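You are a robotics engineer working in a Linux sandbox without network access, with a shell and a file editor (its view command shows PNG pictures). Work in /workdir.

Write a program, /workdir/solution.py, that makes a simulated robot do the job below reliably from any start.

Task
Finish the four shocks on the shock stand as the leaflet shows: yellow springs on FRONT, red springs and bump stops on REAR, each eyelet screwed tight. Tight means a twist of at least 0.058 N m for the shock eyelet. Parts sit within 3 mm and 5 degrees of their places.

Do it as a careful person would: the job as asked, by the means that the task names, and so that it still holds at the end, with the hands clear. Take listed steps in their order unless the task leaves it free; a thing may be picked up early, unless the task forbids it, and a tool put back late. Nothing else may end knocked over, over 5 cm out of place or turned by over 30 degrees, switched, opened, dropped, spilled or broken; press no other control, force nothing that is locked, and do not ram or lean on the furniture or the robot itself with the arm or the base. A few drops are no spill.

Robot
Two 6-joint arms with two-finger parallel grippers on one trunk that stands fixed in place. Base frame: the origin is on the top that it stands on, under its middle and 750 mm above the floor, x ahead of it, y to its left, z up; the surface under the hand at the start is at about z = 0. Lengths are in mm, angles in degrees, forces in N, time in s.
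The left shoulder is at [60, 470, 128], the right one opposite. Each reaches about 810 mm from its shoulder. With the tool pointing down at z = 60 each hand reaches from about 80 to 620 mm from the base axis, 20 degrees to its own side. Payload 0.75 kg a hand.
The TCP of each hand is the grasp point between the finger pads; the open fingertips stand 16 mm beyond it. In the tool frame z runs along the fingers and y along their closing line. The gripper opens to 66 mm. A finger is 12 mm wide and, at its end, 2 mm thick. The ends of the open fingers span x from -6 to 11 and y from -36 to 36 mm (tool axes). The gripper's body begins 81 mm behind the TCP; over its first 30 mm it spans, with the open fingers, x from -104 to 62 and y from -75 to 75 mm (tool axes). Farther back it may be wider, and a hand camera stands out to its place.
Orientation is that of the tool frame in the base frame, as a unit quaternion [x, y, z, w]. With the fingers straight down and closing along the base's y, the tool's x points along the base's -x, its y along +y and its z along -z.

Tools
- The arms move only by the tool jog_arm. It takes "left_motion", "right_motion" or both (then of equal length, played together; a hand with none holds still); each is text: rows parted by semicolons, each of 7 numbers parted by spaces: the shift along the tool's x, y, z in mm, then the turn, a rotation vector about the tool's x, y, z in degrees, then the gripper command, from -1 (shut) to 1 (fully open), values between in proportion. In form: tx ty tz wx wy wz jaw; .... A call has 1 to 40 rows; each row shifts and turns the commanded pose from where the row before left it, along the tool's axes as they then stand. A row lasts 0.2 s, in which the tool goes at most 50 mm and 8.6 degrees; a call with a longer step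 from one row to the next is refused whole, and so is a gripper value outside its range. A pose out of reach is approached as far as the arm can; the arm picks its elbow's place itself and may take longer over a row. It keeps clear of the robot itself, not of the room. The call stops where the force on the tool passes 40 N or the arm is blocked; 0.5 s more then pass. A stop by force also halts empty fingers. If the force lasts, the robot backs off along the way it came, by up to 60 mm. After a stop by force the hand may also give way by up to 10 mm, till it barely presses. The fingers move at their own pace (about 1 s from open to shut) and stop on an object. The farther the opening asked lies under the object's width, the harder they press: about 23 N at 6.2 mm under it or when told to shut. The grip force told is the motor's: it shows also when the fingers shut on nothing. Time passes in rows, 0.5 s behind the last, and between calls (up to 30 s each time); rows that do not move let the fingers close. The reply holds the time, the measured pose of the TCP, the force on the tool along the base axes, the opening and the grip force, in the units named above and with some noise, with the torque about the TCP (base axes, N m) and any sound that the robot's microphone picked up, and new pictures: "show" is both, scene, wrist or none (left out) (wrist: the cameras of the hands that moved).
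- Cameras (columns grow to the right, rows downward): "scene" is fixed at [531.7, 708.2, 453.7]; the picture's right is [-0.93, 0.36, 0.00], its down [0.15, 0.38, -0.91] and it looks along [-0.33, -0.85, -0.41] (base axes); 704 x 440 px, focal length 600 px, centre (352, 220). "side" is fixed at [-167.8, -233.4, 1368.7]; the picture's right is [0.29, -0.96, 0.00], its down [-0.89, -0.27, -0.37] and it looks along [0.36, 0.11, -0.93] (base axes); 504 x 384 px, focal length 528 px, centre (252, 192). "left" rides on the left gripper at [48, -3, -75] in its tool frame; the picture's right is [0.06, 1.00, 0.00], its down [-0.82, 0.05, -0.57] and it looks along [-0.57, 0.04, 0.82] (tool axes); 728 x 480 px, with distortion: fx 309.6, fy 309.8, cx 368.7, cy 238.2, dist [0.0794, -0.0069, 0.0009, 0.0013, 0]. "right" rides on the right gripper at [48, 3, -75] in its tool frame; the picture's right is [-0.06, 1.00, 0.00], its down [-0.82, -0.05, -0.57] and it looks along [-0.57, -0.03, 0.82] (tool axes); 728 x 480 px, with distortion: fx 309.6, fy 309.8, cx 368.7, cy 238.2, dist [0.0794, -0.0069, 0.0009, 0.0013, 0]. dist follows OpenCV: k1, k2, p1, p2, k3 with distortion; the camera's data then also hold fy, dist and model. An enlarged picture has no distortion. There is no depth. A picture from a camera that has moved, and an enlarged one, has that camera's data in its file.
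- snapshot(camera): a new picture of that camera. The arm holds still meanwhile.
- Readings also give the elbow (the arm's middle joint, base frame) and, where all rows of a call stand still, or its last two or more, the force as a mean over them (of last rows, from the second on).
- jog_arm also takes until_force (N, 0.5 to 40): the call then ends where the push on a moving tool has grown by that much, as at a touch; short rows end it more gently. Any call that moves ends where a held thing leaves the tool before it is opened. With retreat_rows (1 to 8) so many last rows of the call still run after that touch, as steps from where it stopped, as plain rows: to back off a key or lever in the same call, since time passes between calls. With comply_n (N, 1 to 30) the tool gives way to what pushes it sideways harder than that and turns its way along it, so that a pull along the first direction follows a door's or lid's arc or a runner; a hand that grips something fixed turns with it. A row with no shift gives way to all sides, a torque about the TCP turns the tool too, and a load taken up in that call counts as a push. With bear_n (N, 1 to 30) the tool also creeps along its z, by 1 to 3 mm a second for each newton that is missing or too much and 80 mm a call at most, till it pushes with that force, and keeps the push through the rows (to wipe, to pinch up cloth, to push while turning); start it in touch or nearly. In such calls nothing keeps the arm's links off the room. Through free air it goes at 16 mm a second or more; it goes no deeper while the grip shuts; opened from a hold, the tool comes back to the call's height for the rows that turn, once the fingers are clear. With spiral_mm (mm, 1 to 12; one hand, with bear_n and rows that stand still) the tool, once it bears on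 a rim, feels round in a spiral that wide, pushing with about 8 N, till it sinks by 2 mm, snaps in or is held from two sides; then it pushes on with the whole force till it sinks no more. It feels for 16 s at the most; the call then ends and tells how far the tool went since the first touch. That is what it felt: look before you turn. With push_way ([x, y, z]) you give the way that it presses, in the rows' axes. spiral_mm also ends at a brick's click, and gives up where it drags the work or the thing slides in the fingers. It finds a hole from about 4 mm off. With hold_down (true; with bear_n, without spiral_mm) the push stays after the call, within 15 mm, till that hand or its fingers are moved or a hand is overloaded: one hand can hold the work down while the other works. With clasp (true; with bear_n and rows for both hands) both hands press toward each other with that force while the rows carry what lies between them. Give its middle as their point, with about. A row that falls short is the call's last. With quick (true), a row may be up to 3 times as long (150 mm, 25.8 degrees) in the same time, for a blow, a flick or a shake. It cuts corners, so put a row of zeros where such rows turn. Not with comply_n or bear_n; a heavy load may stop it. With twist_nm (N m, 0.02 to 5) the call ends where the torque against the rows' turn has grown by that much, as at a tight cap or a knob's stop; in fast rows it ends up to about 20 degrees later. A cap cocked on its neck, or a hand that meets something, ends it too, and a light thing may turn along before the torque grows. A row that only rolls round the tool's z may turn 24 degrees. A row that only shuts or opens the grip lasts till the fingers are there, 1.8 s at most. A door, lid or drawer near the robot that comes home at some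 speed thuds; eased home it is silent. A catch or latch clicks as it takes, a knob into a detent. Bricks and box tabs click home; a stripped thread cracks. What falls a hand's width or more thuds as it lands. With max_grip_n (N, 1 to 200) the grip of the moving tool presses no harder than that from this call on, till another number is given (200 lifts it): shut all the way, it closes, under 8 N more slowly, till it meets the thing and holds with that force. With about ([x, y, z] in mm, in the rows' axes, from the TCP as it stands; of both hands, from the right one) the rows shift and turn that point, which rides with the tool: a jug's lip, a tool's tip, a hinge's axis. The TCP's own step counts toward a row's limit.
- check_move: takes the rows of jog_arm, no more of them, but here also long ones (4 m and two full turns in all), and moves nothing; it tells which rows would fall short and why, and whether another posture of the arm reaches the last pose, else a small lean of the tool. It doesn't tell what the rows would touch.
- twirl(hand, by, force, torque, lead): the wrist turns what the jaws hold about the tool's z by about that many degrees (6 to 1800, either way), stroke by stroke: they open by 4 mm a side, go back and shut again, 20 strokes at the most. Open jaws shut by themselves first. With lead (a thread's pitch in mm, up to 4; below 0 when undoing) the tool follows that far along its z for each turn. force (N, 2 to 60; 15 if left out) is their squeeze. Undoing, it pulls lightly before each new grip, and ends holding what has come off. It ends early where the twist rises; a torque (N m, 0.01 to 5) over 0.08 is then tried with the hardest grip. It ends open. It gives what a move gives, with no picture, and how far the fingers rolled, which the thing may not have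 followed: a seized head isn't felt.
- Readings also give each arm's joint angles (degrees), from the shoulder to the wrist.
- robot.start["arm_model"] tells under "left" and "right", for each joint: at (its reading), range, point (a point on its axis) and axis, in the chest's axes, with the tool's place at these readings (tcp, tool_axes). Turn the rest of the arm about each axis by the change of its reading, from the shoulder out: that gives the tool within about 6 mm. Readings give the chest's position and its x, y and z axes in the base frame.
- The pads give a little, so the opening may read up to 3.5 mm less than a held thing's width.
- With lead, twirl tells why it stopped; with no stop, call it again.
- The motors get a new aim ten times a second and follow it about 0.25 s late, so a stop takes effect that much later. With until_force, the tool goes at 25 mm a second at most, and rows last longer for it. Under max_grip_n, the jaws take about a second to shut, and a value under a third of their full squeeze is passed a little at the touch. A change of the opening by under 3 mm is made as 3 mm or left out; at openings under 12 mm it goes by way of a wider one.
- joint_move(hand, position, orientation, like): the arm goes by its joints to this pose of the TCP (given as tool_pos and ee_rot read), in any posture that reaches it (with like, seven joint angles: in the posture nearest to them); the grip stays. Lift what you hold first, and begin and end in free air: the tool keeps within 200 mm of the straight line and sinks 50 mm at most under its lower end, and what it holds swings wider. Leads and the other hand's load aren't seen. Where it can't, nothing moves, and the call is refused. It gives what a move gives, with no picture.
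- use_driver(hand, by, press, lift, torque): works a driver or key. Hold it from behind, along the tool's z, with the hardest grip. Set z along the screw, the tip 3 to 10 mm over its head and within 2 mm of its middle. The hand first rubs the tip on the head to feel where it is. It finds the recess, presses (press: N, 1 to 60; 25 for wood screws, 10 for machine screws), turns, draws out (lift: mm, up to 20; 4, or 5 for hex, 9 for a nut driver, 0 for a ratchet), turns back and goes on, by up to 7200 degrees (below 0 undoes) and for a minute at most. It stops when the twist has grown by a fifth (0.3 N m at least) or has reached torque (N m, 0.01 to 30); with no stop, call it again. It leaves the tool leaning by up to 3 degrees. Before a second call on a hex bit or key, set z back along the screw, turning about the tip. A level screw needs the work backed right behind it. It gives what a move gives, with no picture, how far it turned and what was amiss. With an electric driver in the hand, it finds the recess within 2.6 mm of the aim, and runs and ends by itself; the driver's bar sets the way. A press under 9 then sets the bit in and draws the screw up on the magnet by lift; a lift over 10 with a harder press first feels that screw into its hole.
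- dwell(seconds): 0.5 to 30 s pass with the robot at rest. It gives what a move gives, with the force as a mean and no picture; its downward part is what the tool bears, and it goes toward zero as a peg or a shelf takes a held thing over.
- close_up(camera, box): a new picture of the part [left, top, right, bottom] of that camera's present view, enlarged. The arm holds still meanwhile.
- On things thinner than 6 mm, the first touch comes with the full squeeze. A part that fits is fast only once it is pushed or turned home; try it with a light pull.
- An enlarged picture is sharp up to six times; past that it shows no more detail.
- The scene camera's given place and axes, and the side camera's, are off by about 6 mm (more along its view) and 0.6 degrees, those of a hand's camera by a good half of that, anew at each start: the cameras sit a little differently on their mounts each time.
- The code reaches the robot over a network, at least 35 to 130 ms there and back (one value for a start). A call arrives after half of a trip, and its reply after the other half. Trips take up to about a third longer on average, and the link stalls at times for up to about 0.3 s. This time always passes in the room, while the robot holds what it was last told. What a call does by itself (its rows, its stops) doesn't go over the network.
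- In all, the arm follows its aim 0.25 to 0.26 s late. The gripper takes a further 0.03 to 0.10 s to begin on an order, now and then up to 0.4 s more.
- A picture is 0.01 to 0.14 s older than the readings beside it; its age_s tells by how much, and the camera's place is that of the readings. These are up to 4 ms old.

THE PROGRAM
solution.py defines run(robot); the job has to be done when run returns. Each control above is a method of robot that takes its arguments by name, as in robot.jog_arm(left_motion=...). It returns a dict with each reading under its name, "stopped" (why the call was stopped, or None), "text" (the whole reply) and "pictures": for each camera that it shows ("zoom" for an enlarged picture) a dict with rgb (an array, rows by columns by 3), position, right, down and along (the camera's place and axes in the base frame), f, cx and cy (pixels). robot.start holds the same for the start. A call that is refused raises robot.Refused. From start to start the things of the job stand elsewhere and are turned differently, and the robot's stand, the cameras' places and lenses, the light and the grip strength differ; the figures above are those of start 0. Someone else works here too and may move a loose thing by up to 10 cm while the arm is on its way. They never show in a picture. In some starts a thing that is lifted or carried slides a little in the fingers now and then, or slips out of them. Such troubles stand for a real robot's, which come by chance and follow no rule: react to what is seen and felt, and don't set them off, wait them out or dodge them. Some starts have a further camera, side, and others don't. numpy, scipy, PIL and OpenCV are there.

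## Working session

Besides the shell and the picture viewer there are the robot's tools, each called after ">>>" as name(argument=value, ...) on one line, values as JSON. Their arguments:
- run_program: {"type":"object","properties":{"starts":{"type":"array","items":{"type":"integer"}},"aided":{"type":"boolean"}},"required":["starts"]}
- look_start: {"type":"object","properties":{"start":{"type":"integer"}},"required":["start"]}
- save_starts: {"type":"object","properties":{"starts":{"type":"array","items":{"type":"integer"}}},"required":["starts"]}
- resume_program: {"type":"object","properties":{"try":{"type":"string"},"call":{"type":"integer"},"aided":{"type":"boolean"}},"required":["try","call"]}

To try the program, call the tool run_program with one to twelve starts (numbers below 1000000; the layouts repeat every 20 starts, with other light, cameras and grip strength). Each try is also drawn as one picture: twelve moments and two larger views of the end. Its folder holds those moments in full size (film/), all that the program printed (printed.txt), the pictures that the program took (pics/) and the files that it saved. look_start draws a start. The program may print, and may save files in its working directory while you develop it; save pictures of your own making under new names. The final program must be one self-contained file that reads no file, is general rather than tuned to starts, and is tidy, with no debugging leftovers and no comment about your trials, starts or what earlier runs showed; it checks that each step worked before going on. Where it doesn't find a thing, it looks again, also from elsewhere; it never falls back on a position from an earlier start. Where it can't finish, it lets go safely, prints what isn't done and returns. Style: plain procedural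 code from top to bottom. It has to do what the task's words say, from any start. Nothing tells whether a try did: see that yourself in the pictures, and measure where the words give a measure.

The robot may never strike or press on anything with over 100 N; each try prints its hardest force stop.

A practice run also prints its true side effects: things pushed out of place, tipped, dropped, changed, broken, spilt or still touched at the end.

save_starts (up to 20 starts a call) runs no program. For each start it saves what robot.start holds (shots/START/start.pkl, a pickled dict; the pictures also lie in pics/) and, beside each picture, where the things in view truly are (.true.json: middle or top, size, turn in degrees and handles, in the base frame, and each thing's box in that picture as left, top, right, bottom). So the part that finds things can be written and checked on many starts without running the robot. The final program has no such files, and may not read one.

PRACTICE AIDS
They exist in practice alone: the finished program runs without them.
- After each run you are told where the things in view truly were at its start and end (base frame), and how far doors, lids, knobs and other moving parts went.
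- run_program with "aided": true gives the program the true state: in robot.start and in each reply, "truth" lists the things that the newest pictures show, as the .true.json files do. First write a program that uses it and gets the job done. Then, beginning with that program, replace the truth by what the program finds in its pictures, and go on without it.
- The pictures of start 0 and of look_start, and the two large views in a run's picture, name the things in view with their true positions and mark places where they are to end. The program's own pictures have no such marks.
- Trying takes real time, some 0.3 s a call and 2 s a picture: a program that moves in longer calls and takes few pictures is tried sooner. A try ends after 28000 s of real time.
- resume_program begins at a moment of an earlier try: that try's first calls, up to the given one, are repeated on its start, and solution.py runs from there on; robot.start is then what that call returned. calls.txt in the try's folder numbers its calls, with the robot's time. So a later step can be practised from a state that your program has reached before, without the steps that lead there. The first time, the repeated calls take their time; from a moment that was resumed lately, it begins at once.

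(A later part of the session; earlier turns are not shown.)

```bash
cd /workdir && sed -n 931,1350p solution.py
```

```text
def distance_from(shock, place):
    return np.linalg.norm(place[:2] - shock["foot"][:2])


def entry_level(kind, shock):
    """The height of a part's underside where its close fit on the shock begins."""
    return STAND_Z + SHAPES[shock["kind"]]["body"] if kind == "collar" or "spring" in kind else tip_level(shock)


def shock_outline(shock):
    """Radius and top of cylinders that enclose a shock as it now is."""
    return [(12.0, STAND_Z + 12), (9.5, STAND_Z + SHAPES[shock["kind"]]["body"] + 6), (5.0, tip_level(shock))] + [
        (SHAPES[kind]["radius"], level + SHAPES[kind]["height"]) for kind, level in shock["parts"].items()]


def stand_shape():
    """The four shocks with the round parts that they carry, in the stand's frame. Springs only hide things."""
    pieces = []
    for shock in WORLD["shocks"]:
        pieces.append(placed(SHAPES[shock["kind"]], shift(Y * shock["along"])))
        for kind, level in shock["parts"].items():
            shape, half = SHAPES[kind], SHAPES[kind]["height"] / 2
            if "spring" in kind:
                shape = dict(turned([(9.8, -half), (12, -half), (12, half), (9.8, half)]), curves=np.zeros((0, 8)))
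            if kind != "eyelet":
                pieces.append(placed(shape, shift([0, shock["along"], level + half - STAND_Z])))
    return joined(*pieces)


def stand_screen():
    """The shocks in their places, as things that can hide a part from a camera."""
    return [(stand_shape(), WORLD["stand frame"])]


# ---------------------------------------------------------------- fitting a shape to the edges in pictures

def edge_field(view):
    """Thin ridges along the picture's edges, as vectors of twice their direction and a length of up to one."""
    if "edges" not in view:
        image = cv2.GaussianBlur(np.log(view["rgb"].astype(np.float32) + 20), (0, 0), 1.0)
        across, down = (cv2.Sobel(image, -1, *order, scale=0.125) for order in ((1, 0), (0, 1)))
        field = np.dstack([(across ** 2 - down ** 2).mean(2), 2 * (across * down).mean(2)])
        strength = np.linalg.norm(field, axis=2) + 1e-9
        ridges = cv2.morphologyEx(np.sqrt(strength), cv2.MORPH_TOPHAT, np.ones((7, 7))) ** 2
        floor = 0.005 ** 2 + 12 * cv2.blur(np.minimum(ridges, 4 * np.median(ridges)), (25, 25))
        view["edges"] = field * (ridges / strength / (cv2.dilate(ridges, np.ones((3, 3))) + floor))[..., None]
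    return view["edges"]


def visible_edges(shape, frame, view, screens=()):
    """Points on a shape's edges that a view shows, the directions across them, and the lengths they stand for."""
    curves, eye = shape["curves"], view["camera"][:3, 3]
    points, tangents, thickness = apply(frame, curves[:, :3]), curves[:, 3:6] @ frame[:3, :3].T, curves[:, 6:7]
    across = np.cross(tangents, eye - points)
    lean = np.clip(thickness / (np.linalg.norm(across, axis=1, keepdims=True) + 1e-6), -1, 1)
    points = points + thickness * (np.sqrt(1 - lean ** 2) * unit(across) + lean * np.cross(unit(across), tangents))
    toward = unit(eye - points)
    across = np.cross(tangents, toward)
    seen = in_picture(view, project(view, points), 4) & ~behind_fingers(view, points) & (np.abs(lean[:, 0]) < 1)
    for other, place in [(shape, frame), *screens]:
        for local, section, corner in other["solids"]:
            local = local @ inverse(place)
            start, way = apply(local, points[seen]), toward[seen] @ local[:3, :3].T
            steps = np.r_[0.4, 0.8, 1.4, np.arange(2.2, 12, 1.2), np.arange(12, 90, 3)]
            x, y, z = (start[:, i:i + 1] + way[:, i:i + 1] * steps for i in range(3))
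            columns = np.clip((np.hypot(x, y) - corner[0]) * 20, 0, section.shape[1] - 1).astype(int)
            rows = np.clip((z - corner[1]) * 20, 0, len(section) - 1).astype(int)
            seen[seen] = ~section[rows, columns].any(1)
    return points[seen], unit(across[seen]), (curves[:, 7] * np.linalg.norm(across, axis=1))[seen]


def edge_match(view, field, points, across, moves):
    """How well the field agrees with each edge point for each move, given as multiples of some directions."""
    amounts, directions = moves
    pixels = project(view, points)
    normals = unit(project(view, points + across) - pixels)
    slopes = np.stack([project(view, points + direction) - pixels for direction in directions], 1)
    values = sample(field, pixels[:, None].astype(np.float32) + amounts.astype(np.float32) @ slopes.astype(np.float32))
    return (values[..., 0] * (normals[:, :1] ** 2 - normals[:, 1:] ** 2)
            + values[..., 1] * 2 * normals[:, :1] * normals[:, 1:])


def fit_shape(shape, frame, views, spread, axes=np.eye(3), screens=()):
    """Draws a pose onto the edges near it. spread is how far it may be off along and about the axes (mm, degrees).

    Returns the pose, the length of edge that it explains less that which is missing, and the share that is there.
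    """
    start, own = frame, np.kron(np.eye(2), frame[:3, :3].T @ axes)
    prior = own * (np.repeat([1, DEG], 3) * spread) ** -2 @ own.T
    for width in np.geomspace(1.2, 0.16, 12):
        normal, pull, found, total = prior.copy(), np.zeros(6), 0.0, 1e-6
        offsets = np.linspace(-2.5, 2.5, 2 * int(width * 20) + 11) * width
        for view in views:
            points, across, lengths = visible_edges(shape, frame, view, screens)
            if len(points) == 0:
                continue
            match = edge_match(view, edge_field(view), points, across, (offsets[:, None], [across]))
            match = np.maximum(match, 0) ** 2 * np.exp(-0.5 * (offsets / width) ** 2)
            weight = lengths * match.max(1)
            miss = match @ offsets / (match.sum(1) + 1e-6)
            slope = np.c_[across @ frame[:3, :3], np.cross(points - frame[:3, 3], across) @ frame[:3, :3]]
            normal += slope.T * weight @ slope / (2 * width + 0.7) ** 2
            pull += slope.T * weight @ miss / (2 * width + 0.7) ** 2
            found, total = found + weight.sum(), total + lengths.sum()
        drift = inverse(start) @ frame
        change = np.linalg.solve(normal, 1.4 * pull - prior @ np.r_[drift[:3, 3], rotvec(drift[:3, :3])])
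        frame = frame @ pose(rot(change[3:]), change[:3])
    return frame, found - 0.2 * total, found / total


def search(shape, frames, views, spans, spread, axes=np.eye(3), screens=()):
    """Tries poses at all shifts up to plus and minus the spans, and fits those that match the edges best."""
    counts = [int(np.linalg.norm(span) / 1.2) for span in spans]
    moves = 1.2 * np.stack(np.meshgrid(*[np.arange(-count, count + 1) for count in counts]), -1).reshape(-1, len(spans))
    directions, guesses = unit(np.array(spans)), []
    fields = [cv2.GaussianBlur(edge_field(view), (0, 0),
                               0.7 * view["f"] / np.linalg.norm(view["camera"][:3, 3] - frames[0][:3, 3]))
              for view in views]
    for frame in frames:
        scores = np.zeros(len(moves))
        for view, field in zip(views, fields):
            points, across, lengths = visible_edges(shape, frame, view, screens)
            if len(points):
                scores += lengths @ edge_match(view, field, points, across, (moves, directions)) / lengths.sum() ** 0.6
        guesses.append((scores.max(), shift(moves[scores.argmax()] @ directions) @ frame))
    guesses.sort(key=lambda guess: -guess[0])
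    return max((fit_shape(shape, frame, views, spread, axes, screens) for _, frame in guesses[:6]),
               key=lambda fit: fit[1])


def attitudes(kind):
    """The ways in which a part may stand, lean or lie."""
    def tipped(tilts, count, spins):
        return [rot(Z * turn) @ rot(X * tilt * DEG) @ rot(Z * spin * DEG) for tilt in tilts for spin in spins
                for turn in np.linspace(0, 2 * np.pi, int(count * np.sin(tilt * DEG)) + 1, endpoint=False)]
    if kind == "eyelet":
        return tipped([0], 1, range(0, 180, 15)) + tipped([97], 24, [0]) + tipped([80], 24, [90])
    return tipped(range(0, 181 if kind == "cup" else 91, 15), 24, [0])


def lowest_point(shape, rotation):
    return ((shape["curves"][:, :3] @ rotation[2]) - np.abs(shape["curves"][:, 6]) * (not shape["solids"])).min()


def has_colour(kind, rgb):
    """Where pixels have a colour that a kind of part can have."""
    red, green, blue = np.moveaxis(np.log(rgb + 12.0), -1, 0)
    warm, yellow = red - green, green - blue
    grey = (np.abs(warm) < 0.25) & (np.abs(yellow) < 0.25)
    return {"collar": warm + yellow > 0, "bump stop": warm < -0.25, "short spring": (yellow > 0.45) & (warm < 0.4),
            "long spring": (warm > 0.45) & (yellow < 0.4), "cup": grey, "eyelet": grey}[kind]


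def spring_poses(kind, views, place, levels):
    """Poses, of any attitude and near a place, in which a spring lies within the patches of its colour."""
    wire, fields, fits = SHAPES[kind]["curves"][::2, :3], [], []
    for view in views:
        scale = view["f"] / np.linalg.norm(view["camera"][:3, 3] - place)
        disc = cv2.getStructuringElement(cv2.MORPH_ELLIPSE, (int(4 * scale) * 2 + 1,) * 2)
        patches = cv2.morphologyEx(np.uint8(has_colour(kind, view["rgb"])), cv2.MORPH_CLOSE, disc)
        fields.append(np.minimum(cv2.distanceTransform(1 - patches, cv2.DIST_L2, 3) / scale, 99).T)

    def moved(start, change):
        return pose(start @ rot([*change[3:] / 30, 0]), place + change[:3])

    def misfit(change, start):
        points = apply(moved(start, change), wire)
        return np.concatenate([0.01 * change] + [map_coordinates(field, project(view, points).T, float, 1, "nearest")
                                                 for view, field in zip(views, fields)])

    for tilt, turn in [(0, 0), *product([45], range(0, 360, 60)), *product([90], range(0, 180, 30))]:
        start = rot(Z * turn * DEG) @ rot(X * tilt * DEG)
        fit = least_squares(misfit, np.zeros(5), bounds=(-45, 45), loss="soft_l1", max_nfev=40, args=(start,))
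        frame = moved(start, fit.x)
        gap = min(frame[2, 3] + lowest_point(SHAPES[kind], frame[:3, :3]) - levels, key=abs)
        fits.append((fit.cost, lifted(frame, -gap) if abs(gap) < 3.5 else frame))
    fits.sort(key=first)
    return [frame @ pose(rot(Z * spin * DEG), [0, 0, 0]) for _, frame in fits[:3] for spin in range(0, 360, 30)]


def find_pose(kind, views, place, levels, reach):
    """The best fit of a part near a place. Solid parts are taken to rest on one of the levels."""
    shape = SHAPES[kind]
    if "spring" in kind:
        frames = spring_poses(kind, views, place, levels)
        return search(shape, frames, views, [X * reach / 5, Y * reach / 5], [3, 3, 1, 5, 5, 20])
    frames = [pose(rotation, [*place[:2], level - lowest_point(shape, rotation)])
              for rotation in attitudes(kind) for level in levels]
    return search(shape, frames, views, [X * reach, Y * reach], [5, 5, 5, 30, 30, 30])


# ---------------------------------------------------------------- finding things

# Where each camera looks to get an overview: x, y to the hand's own side, yaw and pitch in degrees, distance.
OVERVIEW = ((280, 40, 0, 15, 290), (400, 40, -180, 30, 290), (400, 160, -180, 30, 290), (280, 280, -90, 0, 340),
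            (440, 280, -90, 30, 290), (480, 280, 60, 30, 340), (360, 280, 120, 30, 290), (320, 320, 30, 30, 290),
            (280, 240, 0, 0, 340))
SHOCK_PLACES = (-84.0, -28.0, 28.0, 84.0)
LABEL_POINTS = np.array([[-24.0, along, 0.0] for along in (-102, -88, -26, -12, 12, 26, 88, 102)])
LEAST_SHARE = {"collar": 0.33, "bump stop": 0.26, "short spring": 0.2, "long spring": 0.19, "cup": 0.31, "eyelet": 0.26}
PEG_TOP = MAT_Z + 28
GLARE = 215  # white things are lost on a ground that is brighter than this
MOST_SURVEYS = 24
CELL = 1.5
CELLS = np.stack(np.meshgrid(np.arange(90, 660, CELL), np.arange(-570, 570, CELL), indexing="ij"), -1)


def glare(view, points):
    """How bright a picture is round some places."""
    return sample(cv2.medianBlur(view["rgb"], min(int(view["f"] / 14), 99) * 2 + 1), project(view, points))[..., 0]


def mosaic(views, heights):
    """The table from above at the given heights, as the logarithm of its colour over that of the mat.

    Where the board glares, the views in which it does so the least count alone.
    """
    points = np.dstack([CELLS, np.broadcast_to(heights, CELLS.shape[:2])]).astype(np.float32)
    mat, layers, glares = np.vstack([view["mat"][::5] for view in views]), [], []
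    for view in views:
        image = np.log(view["rgb"].astype(np.float32) + 12)
        pixels, way = project(view, points), view["camera"][:3, 3] - points
        seen = in_picture(view, pixels) & (unit(way)[..., 2] > 0.55)
        seen[seen] = ~behind_fingers(view, points[seen])
        reference = project(view, mat)[in_picture(view, project(view, mat)) & ~behind_fingers(view, mat)]
        if len(reference):
            image = image - np.median(sample(image, reference), 0)
            layers.append(np.where(seen[..., None], sample(image, pixels), np.nan))
            glares.append(np.where(seen, glare(view, points), 255.0))
    glaring = (np.array(glares) > np.maximum(np.min(glares, 0) + 12, GLARE)) & (beyond_box(CELLS, WORLD["board"]) < 0)
    layers = np.sort(np.where(glaring[..., None], np.nan, layers), 0)
    count = np.isfinite(layers[..., :1]).sum(0, keepdims=True)
    middle = np.take_along_axis(layers, (count - 1) // 2, 0) + np.take_along_axis(layers, count // 2, 0)
    return np.nan_to_num(middle[0] / 2, nan=-1.0).astype(np.float32)


def smooth(image, width):
    return cv2.GaussianBlur(image.astype(np.float32), (0, 0), width / CELL)


def largest_blob(mask, least_size):
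    labels = cv2.connectedComponents(cv2.morphologyEx(np.uint8(mask), cv2.MORPH_OPEN, np.ones(least_size)))[1]
    return labels == 1 + np.bincount(labels.ravel(), minlength=2)[1:].argmax()


def find_board(views):
    """The corners of the board, a little outside its light blue mat."""
    image = mosaic(views, MAT_Z)
    blue = (np.abs(image[..., 0] - image[..., 2]) < 0.14) & (image.mean(2) > -0.5)
    mat = largest_blob(blue, (5, 5))
    if mat.sum() * CELL ** 2 < 5e4:
        raise Trouble("the board is not to be seen")
    rows, columns = (np.nonzero(counts > 0.4 * counts.max())[0] for counts in (mat.sum(1), mat.sum(0)))
    return CELLS[rows[0], columns[0]] - 2.2, CELLS[rows[-1], columns[-1]] + 2.2


def oddity(image):
    """How a mosaic differs from its surroundings, taken along the nearest edge of the board."""
    usual = [np.median([np.roll(image, cells, axis) for cells in range(-32, 33, 4)], 0) for axis in (0, 1)]
    outside = np.maximum(WORLD["board"][0] - CELLS, CELLS - WORLD["board"][1])
    return image - np.where(outside[..., :1] < outside[..., 1:], *usual)


def likeness(low, high):
    """For each kind of part, a map of how much the mosaics at two heights look like it."""
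    def near(values, middle, width):
        return np.exp(-0.5 * ((values - middle) / width) ** 2)

    def tint(image):
        return image[..., 0] - image[..., 1], image[..., 1] - image[..., 2]

    def warm(image, odd, hue, width, floor):
        red, yellow = tint(smooth(image, 1.5))
        strength = np.clip(np.minimum(red + yellow - floor, 2 * sum(tint(odd))), 0, 0.6)
        return strength * near(np.arctan2(yellow, red), hue * DEG, width * DEG)

    def white(image, odd):
        red, yellow = tint(smooth(image, 1.5))
        colour = near(red, 0.11, 0.06) * near(yellow, 0.05, 0.06) * (image.mean(2) > -0.1)
        return np.clip(odd.mean(2), 0, 0.3) * colour * np.where(off_board < 20, 1, 0.3)

    def without_lines(values):
        turns = np.arange(24) * np.pi / 24
        steps = np.round(20 * np.c_[np.cos(turns), np.sin(turns)]).astype(int)
        lines = [np.minimum(np.roll(values, step, (0, 1)), np.roll(values, -step, (0, 1))) for step in steps]
        return np.maximum(values - 1.3 * np.max(lines, 0), 0)

    odd_low, odd_high, off_board = oddity(low), oddity(high), beyond_box(CELLS, WORLD["board"])
    red, yellow = tint(smooth(low, 1.5))
    dark = np.clip(np.abs(odd_low).max(2) * 1.5, 0, 0.5) * near(red, 0.08, 0.06) * near(yellow, 0.02, 0.08)
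    return {"bump stop": smooth(np.clip(-red, 0, 0.4), 4) * 3,
            "long spring": smooth(warm(low, odd_low, 10, 14, 0.3) + warm(high, odd_high, 10, 14, 0.2), 6) * 2,
            "short spring": smooth(warm(low, odd_low, 70, 6, 0.3) + warm(high, odd_high, 70, 6, 0.2), 6) * 2,
            "collar": without_lines(smooth(warm(low, odd_low, 52, 12, np.where(off_board < -5, 0.1, 0.45)), 9) * 5),
            "eyelet": without_lines(smooth(np.maximum(white(low, odd_low), white(high, odd_high)), 4) * 6),
            "cup": without_lines(smooth(dark * np.clip(-4 * low.mean(2) - 0.8, 0, 1), 7) * 3)}


def distance_map(place):
    return np.linalg.norm(CELLS - place[:2], axis=2)


def strongest_spot(values, size):
    """The height and the middle of the strongest spot of a map, which is then wiped off it."""
    top = np.unravel_index(values.argmax(), values.shape)
    strength, distance = values[top], distance_map(CELLS[top])
    weight = np.maximum(values - 0.6 * strength, 0) * (distance < size) + 1e-12
    values[distance < size + 4] = 0
    return strength, np.tensordot(weight, CELLS) / weight.sum()


def place_stand(frame):
    corners = apply(frame, [[x, y, 0] for x in (-36, 36) for y in (-120, 120)])[:, :2]
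    WORLD.update({"stand frame": frame, "stand": (corners.min(0), corners.max(0))})
    for shock in WORLD["shocks"]:
        shock["foot"] = apply(frame, Y * shock["along"])


def fit_stand(views, reach, screens=()):
    """Corrects the stand's pose by the edges of its shocks. Returns whether they were there."""
    frames = [WORLD["stand frame"] @ pose(rot(Z * turn), [0, 0, 0])
              for turn in np.linspace(-1, 1, 2 * int(reach / 6) + 3)[1:-1] * reach / 3 * DEG]
    frame, _, share = search(stand_shape(), frames, views, [X * reach, Y * reach], [3, 3, 0.1, 0.1, 0.1, 0.7],
                             screens=screens)
    if share > 0.13:
        place_stand(pose(rot(Z * heading(frame)), [*frame[:2, 3], STAND_Z]))
    return share > 0.13


def labels_pose(views):
    """The stand's rough pose, from the strips of its red REAR label and its yellow FRONT label."""
    image = mosaic(views, STAND_Z)
    red, yellow = image[..., 0] - image[..., 1], image[..., 1] - image[..., 2]
    on_board = beyond_box(CELLS, WORLD["board"]) < 0
    maps = [np.sqrt(np.abs(smooth(np.clip(values, 0, 0.5) * on_board, 3)))
            for values in (red - yellow, yellow - red / 2)]
    best = (-1.0, None)
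    for turn in np.arange(0, 360, 2) * DEG:
        steps = np.round(LABEL_POINTS @ rot(Z * turn)[:2].T / CELL).astype(int)
        score = sum(np.roll(maps[int(point[1] > 0)], -step, (0, 1)) for point, step in zip(LABEL_POINTS, steps))
        if score.max() > best[0]:
            best = (score.max(), pose(rot(Z * turn), [*CELLS.reshape(-1, 2)[score.argmax()], STAND_Z]))
    return best[1]


def find_stand(views):
    """Finds the stand by its labels and looks closely at both of its ends."""
    WORLD["shocks"] = WORLD["shocks"] or [{"kind": "REAR" if along < 0 else "FRONT", "along": along, "parts": {},
                                           "in doubt": False, "turned": 0.0, "tight": False} for along in SHOCK_PLACES]
    WORLD["stand found"], close = False, []
    place_stand(labels_pose(views))
    hand = min(HANDS, key=lambda hand: (ARM[hand]["held"] is not None, hand != WORLD["working"]))
    for shock in WORLD["shocks"][1:3]:
        close.append(look_at(hand, shock["foot"] + Z * 50, 190, 35 * DEG, close, WORLD["shocks"]))
    if not fit_stand(close, 15):
        raise Trouble("the shock stand is not to be seen")
    WORLD["stand found"] = True


def find_leaflet(image):
    """Where the white foot of the leaflet begins behind the board, and its right and left ends."""
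    white = (image[..., 0] - image[..., 2] < 0.3) & (image.mean(2) > -0.2) & (CELLS[..., 0] > WORLD["board"][1][0] + 8)
    places = CELLS[largest_blob(white, (3, 30))]
    if len(places) > 300:
        foot = np.percentile(places[:, 0], 1)
        WORLD["leaflet"] = (foot, *np.percentile(places[places[:, 0] < foot + 60, 1], [0.5, 99.5]))


def ground_level(places):
    return np.where(beyond_box(places, WORLD["stand"]) < -6, STAND_Z,
                    np.where(beyond_box(places, WORLD["board"]) < 0, MAT_Z, 0))


def guess_part(kind):
    """Adds the likeliest place left on the maps to the list of loose parts."""
    shape = SHAPES[kind]
    strength, place = strongest_spot(WORLD["maps"][kind], shape["radius"] + shape["height"] / 4 + 7)
    for values in WORLD["maps"].values():
        values[distance_map(place) < shape["radius"] + 14] *= 0.3
    WORLD["parts"].append({"kind": kind, "pose": shift([*place, ground_level(place) + shape["height"] / 2]),
                           "strength": strength, "seen": False, "failed grips": []})


def missing(kind):
    return [shock for shock in WORLD["shocks"] if kind in PARTS_OF[shock["kind"]] and kind not in shock["parts"]]


def take_overview():
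    """Pictures of the whole board from both hands, from somewhat other places each time."""
    if WORLD["surveys"] >= MOST_SURVEYS:
        raise Trouble("further looking round is of no use")
    views, turn = [], (0, 18, -18)[WORLD["surveys"] % 3]
    WORLD["surveys"] += 1
    for hand in HANDS[::-1] if WORLD["working"] == "right" else HANDS:
        for x, y, yaw, pitch, distance in OVERVIEW:
            tool = leaned(hand, sight_pose(hand, np.array([x + turn, y * SIDE[hand], MAT_Z]),
                                           (yaw + turn) * SIDE[hand] * DEG, pitch * DEG, distance))
            if turn == 0 or reach_margin(hand, tool) > 0:
                travel(hand, tool, rest=3)
                views.append(look(hand))
    return [view if len(view["mat"]) else locate(view) for view in views]


def survey():
    """Finds the board and the stand, the likely places of the loose parts, and what else stands on the mat."""
    views = take_overview()
    if not WORLD["stand found"]:
        WORLD["board"] = find_board(views)
        find_stand(views)
    low, high = (mosaic(views, ground_level(CELLS) + height) for height in (6, 24))
    find_leaflet(low)
    off_board, off_stand = beyond_box(CELLS, WORLD["board"]), beyond_box(CELLS, WORLD["stand"])
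    possible = np.where(off_stand > 6, 1, 0.15) * (into_leaflet(np.dstack([CELLS, ground_level(CELLS)])) < 0)
    WORLD.update(parts=[], lumps=[], maps=likeness(low, high))
    for kind, values in WORLD["maps"].items():
        lost, searched = ([place for sought, place in WORLD[key] if sought == kind] for key in ("lost", "searched"))
        astray = np.min([off_board - 45] + [distance_map(place) - 120 for place in lost], 0)
        values *= (1 + (np.maximum(astray, 0) / 25) ** 2) ** -0.7 * possible
        for place in [shock["foot"] for shock in WORLD["shocks"]] + searched:
```

```bash
cd /workdir && sed -n 1351,1770p solution.py
```

```text
            values[distance_map(place) < 18] *= 0.3
    for kind in WORLD["maps"]:
        for _ in missing(kind):
            guess_part(kind)
    if WORLD["pegs"] is None:
        WORLD["pegs"] = [part["pose"][:2, 3] for part in WORLD["parts"] if part["kind"] not in ("collar", "cup")]
    beige = np.clip(low[..., 0] - low[..., 2], 0, 0.2) * (low.mean(2) > -0.25)
    beige = smooth(cv2.erode(beige, np.ones((5, 5))), 3) * (off_board < -12) * (off_stand > 15)
    for part in WORLD["parts"]:
        beige[distance_map(part["pose"][:3, 3]) < SHAPES[part["kind"]]["radius"] + 4] = 0
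    while beige.max() > 0.085:
        WORLD["lumps"].append([*strongest_spot(beige, 12)[1], 10.0, PEG_TOP])


def colour_share(kind, frame, views):
    """The share of a fitted part that has its colour in the pictures."""
    points = apply(frame, SHAPES[kind]["curves"][:, :3] * (1 if "spring" in kind else 0.92))
    return np.mean([has_colour(kind, sample(view["rgb"], project(view, points))) for view in views])


def contrast_share(kind, frame, views):
    """How much more of a fitted white part has one and the same tint than the ground next to it has."""
    shares = []
    for view in views:
        outline = cv2.convexHull(np.int32(project(view, apply(frame, SHAPES[kind]["curves"][:, :3]))))
        mask = cv2.fillConvexPoly(np.zeros(view["rgb"].shape[:2], np.uint8), outline, 1)
        depth = cv2.distanceTransform(mask, cv2.DIST_L2, 3) - cv2.distanceTransform(1 - mask, cv2.DIST_L2, 3)
        depth *= np.linalg.norm(view["camera"][:3, 3] - frame[:3, 3]) / view["f"]
        inside, outside = depth > 1, np.abs(depth + 3) < 2
        if inside.any() and outside.any():
            image = np.log(cv2.GaussianBlur(view["rgb"].astype(np.float32), (0, 0), 1.5) + 12)
            warmth, light = image[..., 0] - image[..., 2], image.mean(2)
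            tint = np.median(warmth[inside])
            alike = (np.abs(warmth - tint) < 0.05) & (light > np.median(light[inside]) - 0.5) & (abs(tint) < 0.2)
            shares.append(alike[inside].mean() - alike[outside].mean())
    return sum(shares) / len(views)


def sureness(kind, frame, views, share):
    """Above one if a fit is surely a part. Thin wire and white plastic have weak edges, so their colour counts too."""
    if "spring" in kind:
        return colour_share(kind, frame, views) / 0.72 * (share > 0.6 * LEAST_SHARE[kind])
    if kind == "eyelet":
        share *= contrast_share(kind, frame, views) / 0.48
    return share / LEAST_SHARE[kind] * (colour_share(kind, frame, views) > 0.5)


def small_pegs(part, views):
    """Upright cylinders round the empty pegs next to a part, which close views show as beige spots on the mat."""
    centre, pegs = part["pose"][:3, 3], []
    near = distance_map(centre) < 36
    points = np.c_[CELLS[near], np.full(near.sum(), MAT_Z + 4)]
    beige = np.where((beyond_box(points, WORLD["board"]) < -6) & (beyond_box(points, WORLD["stand"]) > 3), 1.0, 0.0)
    for view in views:
        pixels = project(view, points)
        outline = cv2.convexHull(np.float32(project(view, centre + 1.12 * (part_points(part) - centre))))
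        hidden = behind_fingers(view, points) | [cv2.pointPolygonTest(outline, tuple(at), False) > 0 for at in pixels]
        warmth = np.log(sample(view["rgb"], pixels) + 12.0) @ [1, 0, -1]
        beige = np.minimum(beige, (warmth - np.percentile(warmth, 25)) * ~hidden)
    values = np.zeros(near.shape)
    values[near] = beige
    while values.max() > 0.15:
        pegs.append([*strongest_spot(values, 3)[1], 1.8, MAT_Z + 7])
    return pegs


def examine(part):
    """Looks closely at a part from two sides and fits its pose. Returns whether it is there."""
    kind, place, views = part["kind"], part["pose"][:3, 3], []
    hand = WORLD["working"] if WORLD["working"] and abs(place[1]) < 60 else "left" if place[1] > 0 else "right"
    try:
        for slant in np.array([12, 35, 25, 42]) * DEG:
            if sum(glare(view, place[None])[0] < GLARE for view in views) < 2:
                views.append(look_at(hand, place, 70 + 0.7 * SHAPES[kind]["height"], slant, views, [part]))
    except Trouble as trouble:
        print("Mishap: %s." % trouble)
        return False
    views = sorted(views, key=lambda view: glare(view, place[None])[0])[:2]
    levels = np.unique(ground_level(place[:2] + [[0, 0], [20, 0], [-20, 0], [0, 20], [0, -20]]))
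    for reach in (8, 20):
        frame, _, share = find_pose(kind, views, place, levels, reach)
        sure = sureness(kind, frame, views, share)
        if sure > 1.3:
            break
    mounted = any(kind in shock["parts"] and distance_from(shock, frame[:3, 3]) < 12 for shock in WORLD["shocks"])
    if sure < 1 or mounted or into_leaflet(frame[:3, 3] * (X + Y)) > 6:
        return False
    if kind not in ("cup", "eyelet") and frame[2, 2] < 0:
        frame = frame @ HALF_TURN
    if abs(frame[2, 2]) > np.cos(4 * DEG):
        frame[:3, :3] = align(frame[:3, 2], Z * np.sign(frame[2, 2])) @ frame[:3, :3]
    part.update(pose=frame, seen=True)
    part["pegs"] = small_pegs(part, views)
    room = SHAPES[kind]["radius"] + 5
    WORLD["lumps"] = [lump for lump in WORLD["lumps"] if np.linalg.norm(lump[:2] - frame[:2, 3]) > room]
    return True


def forget(part):
    WORLD["parts"] = [other for other in WORLD["parts"] if other is not part]


def lose(kind, place):
    """Notes where a part went astray, so that the mat is surveyed anew before the next one is taken."""
    WORLD["lost"].append((kind, place))
    WORLD["maps"] = None


def find_part(kind):
    """The next loose part of a kind, freshly examined. Where it is not there, looks elsewhere and again."""
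    guesses_left = 0
    for misses in range(24):
        parts = [part for part in WORLD["parts"] if part["kind"] == kind]
        if parts and WORLD["maps"]:
            part = min(parts, key=lambda part: part["pose"][1, 3] - 1000 * (part["strength"] == np.inf))
            if examine(part):
                return part
            forget(part)
            WORLD["lost" if part["seen"] else "searched"].append((kind, part["pose"][:3, 3]))
            guesses_left += misses < 3 and part["strength"] < 0.6 and not part["seen"]
        if guesses_left:
            guesses_left -= 1
            guess_part(kind)
        else:
            survey()
            guesses_left = 5
    raise Trouble("a %s is not to be found" % kind)


# ---------------------------------------------------------------- choosing grips and places

YAWS = np.arange(24) * 15 * DEG
LOWEST_PITCH, HIGHEST_PITCH = -57 * DEG, 43 * DEG
PITCHES = np.array([-56, -52, -44, -36, -27, -18, -9, 0, 9, 18, 27, 34, 38, 42]) * DEG
UPRIGHT_PITCHES = np.array([0, -10, -20, -30]) * DEG
SWERVES = np.array([0, -22, 22]) * DEG
CANTS = np.array([0, -11, 11, -22, 22, -40, 40]) * DEG
PLAY = 12.0
LEAST_ROOM = 2.5
DETOUR = 3.0
RING_LEAD = 46 * DEG


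def stands(part):
    return tilt_of(part["pose"]) < (20 if part["kind"] == "eyelet" else 8) * DEG


def is_endwise(part, rotation=np.eye(3)):
    """Whether a tool so turned closes along a part's axis."""
    return abs(part["pose"][:3, 2] @ rotation[:3, 1]) > 0.7


def hold_on(part, rotation):
    """The width at which a tool so turned takes a part, and the ends of the line in it that the pads are to cover."""
    kind, shape = part["kind"], SHAPES[part["kind"]]
    half, width = shape["height"] / 2, 2 * shape["radius"]
    if is_endwise(part, rotation):
        return shape["height"], part["pose"][:3, 3] + np.outer([-4.5, 4.5], np.cross(Z, part["pose"][:3, 2]))
    if kind == "eyelet":
        width, low, high = (7.0, 4.5, 14.0) if stands(part) else (11.0, -13.0, -4.0)
    elif "spring" in kind:
        low, high = half - 22, half
    else:
        low, high = -2.0 if kind == "cup" else 0.5 - half, half - 0.5
    return width, apply(part["pose"], np.outer([low, high], Z))


def pitch_of(tool):
    return np.arctan2(tool[2, 0], -tool[2, 2])


def effort(hand, tool, rise, points, cylinders):
    """How awkward it is to come down to a pose from a height above it. Infinite where it cannot be done."""
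    angles = np.array([angles_for(hand, tool), angles_for(hand, leaned(hand, lifted(tool, rise)))])
    margin = min(np.min(angles - LOWEST_ANGLES), np.min(HIGHEST_ANGLES - angles))
    if margin < 0 or angles[0, 2] < STEADY_BEND - 8 * DEG:
        return np.inf
    cloud = apply(tool, points)
    rooms = np.array([clearance(cloud, cylinders).min(), headroom(cloud[points[:, 2] < -14]).min(), 30.0])
    if cloud[:, 2].min() < MAT_Z - 1.5:
        rooms[2] = 2 * apart(beyond_box(cloud, WORLD["board"]), cloud[:, 2] - MAT_Z).min()
    if rooms.min() < LEAST_ROOM or into_leaflet(cloud).max() > 10:
        return np.inf
    stretch = max(STEADY_BEND + 4 * DEG - angles[1, 2], 0)
    posture = 8 / (margin / DEG + 4) + 0.1 * abs(angles[0, 5]) + 3 * stretch
    return np.sum([5, 3, 3] / rooms) + outreach(cloud) / 12 + posture


def grip_pose(part, rotation, cylinders):
    """The share of a part that the pads can cover while they keep clear of all else, and the tool's pose for it."""
    width, ends = hold_on(part, rotation)
    line = np.linspace(*ends, 12)
    tips = np.array([PAD + [x * (5.3 + 0.26 * back), y * ((width + PLAY) / 2 + out * (2 + 0.21 * back)), -back]
                     for back in (0, 3, 6, 9, 12, 16, 20) for x in (-1, 0, 1) for y in (-1, 1) for out in (0, 1)])
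    tips, depth = tips @ rotation.T, np.ptp(line @ rotation[:, 2]) / 2
    depth = depth + 1.5 * (rotation[2, 2] > -0.995) if stands(part) else max(depth + 1.5, 4.0)
    best = (-1.0, None)
    for across, aside in product((0, -3, 3), (0, -2, 2, -4, 4, -5, 5)):
        penalty = 0.015 * abs(aside) + 0.06 * abs(across)
        if best[0] + penalty > 0.97:
            continue
        place = line.mean(0) - rotation @ (PAD + [aside, across, -depth])
        while headroom(tips + place).min() < 1.6:
            place = place + 0.5 * Z
        local = (line - place) @ rotation - PAD
        inside = np.minimum(-local[:, 2], 4.5 - 0.2 * local[:, 2] - np.abs(local[:, 0]))
        has_room = clearance(tips + place, cylinders).min() > LEAST_ROOM
        cover = np.clip(inside + 0.5, 0, 2).mean() / 2 * has_room - penalty
        if cover > best[0]:
            best = cover, pose(rotation, place)
    return best


def approaches(part, cramped):
    """The turns of the tool in which a part may be taken, each with the cost of its being pitched or askew."""
    frame = part["pose"]
    if part["kind"] == "eyelet" and stands(part):
        yaws, pitches = heading(frame) + np.array([0, np.pi]), UPRIGHT_PITCHES[:3]
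    else:
        yaws = YAWS if abs(frame[2, 2]) > 0.97 else np.arctan2(frame[1, 2], frame[0, 2]) + np.array([0, np.pi])
        pitches = UPRIGHT_PITCHES if stands(part) else PITCHES
    angles = list(product(yaws, pitches, [0], [0]))
    if cramped:
        angles = list(product(yaws, PITCHES, SWERVES if len(yaws) == 2 else [0], CANTS))
        if abs(frame[2, 2]) < 0.3 and "spring" not in part["kind"]:
            angles += product(yaws + np.pi / 2, PITCHES[3:-3], SWERVES / 2, [0])
    return [(rot(downward(yaw)[:, 0] * cant) @ downward(yaw + swerve, pitch),
             np.abs([pitch, swerve, cant]) @ [0.5, 4, 4]) for yaw, pitch, swerve, cant in angles]


def grips(part, cramped):
    """For each hand and each angle between fingers and part, the best way to take it: effort, hand and tool's pose."""
    frame, best = part["pose"], {}
    cylinders = np.vstack([obstacles([part]), *part.get("pegs", [])])
    ends = [frame, frame @ HALF_TURN] if "spring" in part["kind"] and frame[2, 2] < 0.3 else [frame]
    for end, (rotation, cost) in product(ends, approaches(part, cramped)):
        cover, tool = grip_pose(dict(part, pose=end), rotation, cylinders)
        if cover < 0.15:
            continue
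        for failed in part["failed grips"]:
            cost += 2.0 * (np.abs(failed[:3, :3] - rotation).max() < 0.3) + (abs(failed[:3, 1] @ rotation[:, 1]) > 0.99)
        slant = round(np.arctan2(*(end[:3, 2] @ rotation)[[0, 2]]) / (4 * DEG))
        points = hand_points(hold_on(part, rotation)[0] + PLAY)
        for hand in HANDS:
            total = cost + 0.25 / cover + effort(hand, tool, 35, points, cylinders) + 0.2 * (hand != WORLD["working"])
            key = hand, slant, is_endwise(part, rotation)
            if total < best.get(key, (np.inf,))[0]:
                best[key] = total, hand, tool
    return sorted(best.values(), key=first)


def as_held(part, tool):
    """The part in the tool's frame, once the fingers have closed on it."""
    frame = inverse(tool) @ part["pose"]
    upward = PAD - frame[:3, 3] if "spring" in part["kind"] else -Z
    if part["kind"] not in ("cup", "eyelet") and frame[:3, 2] @ upward < 0:
        frame = frame @ HALF_TURN
    axis = unit(frame[:3, 2] * (Y if is_endwise(part, tool) else X + Z))
    return {"kind": part["kind"], "pose": pose(align(frame[:3, 2], axis) @ frame[:3, :3], frame[:3, 3] * (X + Z)),
            "width": hold_on(part, tool)[0]}


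def underside(part):
    return apply(part["pose"], -Z * SHAPES[part["kind"]]["height"] / 2)


def placing(held, yaw, tilt, place):
    """The pose of the tool that tips the held part so far about the closing line and rests it on a place."""
    rotation = downward(yaw)
    if not is_endwise(held):
        rotation = align(rotation @ held["pose"][:3, 2], rot(rotation[:, 1] * tilt) @ Z) @ rotation
    height = -lowest_point(SHAPES[held["kind"]], rotation @ held["pose"][:3, :3])
    return pose(rotation, place + Z * height - rotation @ held["pose"][:3, 3])


def on_shock(hand, held, shock, yaw, level):
    """The pose of the tool that has the held part on a shock's axis with its underside at a level."""
    place = np.r_[shock["foot"][:2], level]
    return leaned(hand, placing(held, yaw, 0.0, place), place, STEADY_BEND, 1.5)


def plan_mounting(hand, held, shock):
    """The effort of putting the held part on a shock, the yaw for it, and the level at which to let go."""
    kind, best = held["kind"], (np.inf, None, None)
    yaws, seat = YAWS, seat_level(kind, shock)
    if kind == "eyelet":
        ring = heading(placing(held, 0.0, 0.0, np.zeros(3)) @ held["pose"])
        yaws, seat = heading(WORLD["stand frame"]) - ring + RING_LEAD + np.array([-0.5, 0.5]) * np.pi, seat + ENGAGED
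    excess = max(abs(pitch_of(placing(held, 0.0, 0.0, np.zeros(3))) / DEG + 10) - 24, 0)
    if excess > 8 or is_endwise(held):
        return best
    points, cylinders = hand_points(held["width"] + 5), obstacles()
    for yaw in yaws:
        lean = tilt_of(on_shock(hand, held, shock, yaw, tip_level(shock) + 8) @ held["pose"])
        if lean > (6 if kind == "eyelet" else 1) * DEG:
            continue
        for level in np.arange(seat, max(seat, min(seat + 26, entry_level(kind, shock) - 14)) + 0.1, 2):
            tool = on_shock(hand, held, shock, yaw, level)
            cost = effort(hand, tool, tip_level(shock) + 20 - level, points, cylinders)
            total = cost + (level - seat) / 30 + 0.2 * lean / DEG + 0.5 * excess
            best = min(best, (total, yaw, level), key=first)
            if cost < 1.4:
                break
    return best


def free_spots(hands):
    """A few places on the mat with room round them, where these hands work well."""
    places = CELLS[::10, ::10].reshape(-1, 2)
    places = places[beyond_box(places, WORLD["board"]) < -30]
    cylinders = np.vstack([obstacles(), [[*place, 25, 0] for place in WORLD["pegs"]]])
    room = np.minimum((np.linalg.norm(places[:, None] - cylinders[:, :2], axis=2) - cylinders[:, 2]).min(1),
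                      beyond_box(places, WORLD["stand"]))
    reach = np.max([np.abs(np.linalg.norm(places - ARM[hand]["shoulder"][:2], axis=1) - 380) for hand in hands], 0)
    costs, spots = 60 / np.clip(room, 1, 90) + (reach / 130) ** 2 + 100 * (room < 28), []
    while len(spots) < 5 and costs.min() < 100:
        spots.append((costs.min() / 2, np.r_[places[costs.argmin()], MAT_Z]))
        costs[np.linalg.norm(places - spots[-1][1][:2], axis=1) < 40] = np.inf
    return spots


def resting(held, yaw, tilt, spot):
    """The pose of the tool for letting go of a part on the mat, and how far the part then still has to fall."""
    tool = placing(held, yaw, tilt, spot)
    fall = max(MAT_Z + 0.8 - apply(tool, hand_points(held["width"]))[:, 2].min(), 0)
    return lifted(tool, fall), fall


def regrip_effort(hand, part, yaw, points, cylinders):
    """The effort of taking a part that was laid down with the fingers pitched far enough to turn it up."""
    turns = downward(yaw, 40 * DEG), downward(yaw + np.pi, -52 * DEG)
    return min(effort(hand, grip_pose(part, turn, cylinders)[1], 35, points, cylinders) for turn in turns)


def plan_setting_down(hand, held, spots):
    """The effort of putting the held part on the mat so that it is better to take, with place, yaw and tilt.

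    It is stood upright if the hand can be pitched that far, else laid on its side, and else left upside down.
    """
    best, lying = (np.inf, None, None, None), 97 if held["kind"] == "eyelet" else 90
    points, cylinders = hand_points(held["width"] + PLAY), obstacles()
    for degrees, extra in (([0, 4, -4, 8, -8], 0), ([lying, -lying, lying - 4.5, 4.5 - lying], 0), ([180], 3 * DETOUR)):
        tilts = [tilt for tilt in np.array(degrees) * DEG
                 if LOWEST_PITCH < pitch_of(placing(held, 0.0, tilt, np.zeros(3))) < HIGHEST_PITCH]
        for tilt, (spot_cost, spot), yaw in product(tilts[:3], spots, YAWS[::2]):
            tool, fall = resting(held, yaw, tilt, spot)
            cost = effort(hand, tool, 35, points, cylinders) + spot_cost + min(6 * abs(tilt), DETOUR) + extra + fall / 3
            if abs(tilt) > 1 and cost < best[0]:
                part = {"kind": held["kind"], "pose": tool @ held["pose"]}
                cost += regrip_effort(hand, part, yaw + np.pi * (tilt < 0), points, cylinders)
            best = min(best, (cost, spot, yaw, tilt), key=first)
        if best[0] < np.inf:
            break
    return best


def hand_beside(shock):
    return "left" if shock["foot"][1] > 0 else "right"


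def best_grip(part, shock, cramped):
    """The effort, the hand and the pose of its tool that bring a part to a shock, or nearer to it."""
    choices, best = grips(part, cramped), (np.inf, None, None)
    spots = {hand: free_spots((hand, hand_beside(shock))) for hand in HANDS}
    for cost, hand, tool in choices:
        if cost < best[0]:
            best = min(best, (cost + plan_mounting(hand, as_held(part, tool), shock)[0], hand, tool), key=first)
    for cost, hand, tool in choices:
        if cost + DETOUR + 0.5 < best[0]:
            cost += DETOUR + plan_setting_down(hand, as_held(part, tool), spots[hand])[0]
            best = min(best, (cost, hand, tool), key=first)
    return best


def choose_grip(part, shock):
    """The hand and the pose for taking a part: square to it if there is room, and else askew or by its ends."""
    for cramped in (len(part["failed grips"]) > 1, True):
        _, hand, tool = best_grip(part, shock, cramped)
        if hand is not None:
            return hand, tool
    forget(part)
    WORLD["searched"].append((part["kind"], part["pose"][:3, 3]))
    raise Trouble("no hand can take the %s where it lies" % part["kind"])


# ---------------------------------------------------------------- handling the parts

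SWINGS = np.outer([8, 16, 8, 0, -8, -16, -8, 0], SPIN) * DEG
RUBBER_GRIP = 8


def holds_something(hand):
    return ARM[hand]["opening"] == 0 and ARM[hand]["gap"] > 2.5


def let_go(hand):
    """Opens the fingers a little and draws them straight up off the part."""
    held, ARM[hand]["held"] = ARM[hand]["held"], None
    set_opening(hand, min(held["width"] + PLAY, FULL_GAP))
    slide(hand, lifted(true_tool(hand), 15), PAD, False)


def add_loose_part(kind, frame):
    WORLD["parts"].append({"kind": kind, "pose": frame, "strength": np.inf, "seen": True, "failed grips": []})
    return WORLD["parts"][-1]


def pick(hand, part, grip):
    """Takes a last look at a part, grips it, and lifts it off its peg or whatever it rests on."""
    arm, shape, centre = ARM[hand], SHAPES[part["kind"]], part["pose"][:3, 3]
    width = hold_on(part, grip)[0]
    rise = part_points(part)[:, 2].max() + 4 - apply(grip, hand_points(width))[:, 2].min()
    arm["opening"] = width + PLAY
    travel(hand, lifted(grip, rise + 12), rest=3)
    view = enlarge(look(hand), centre, 45 + 0.7 * shape["height"])
    frame, _, share = fit_shape(shape, part["pose"], [view], [0.7, 0.7, 0.3, 1, 1, 2], screens=stand_screen())
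    part["failed grips"].append(grip)
    if share < 0.15:
        raise Trouble("the %s is no longer where it was" % part["kind"])
    grip = shift((frame[:3, 3] - centre) * [1, 1, 0]) @ grip
```

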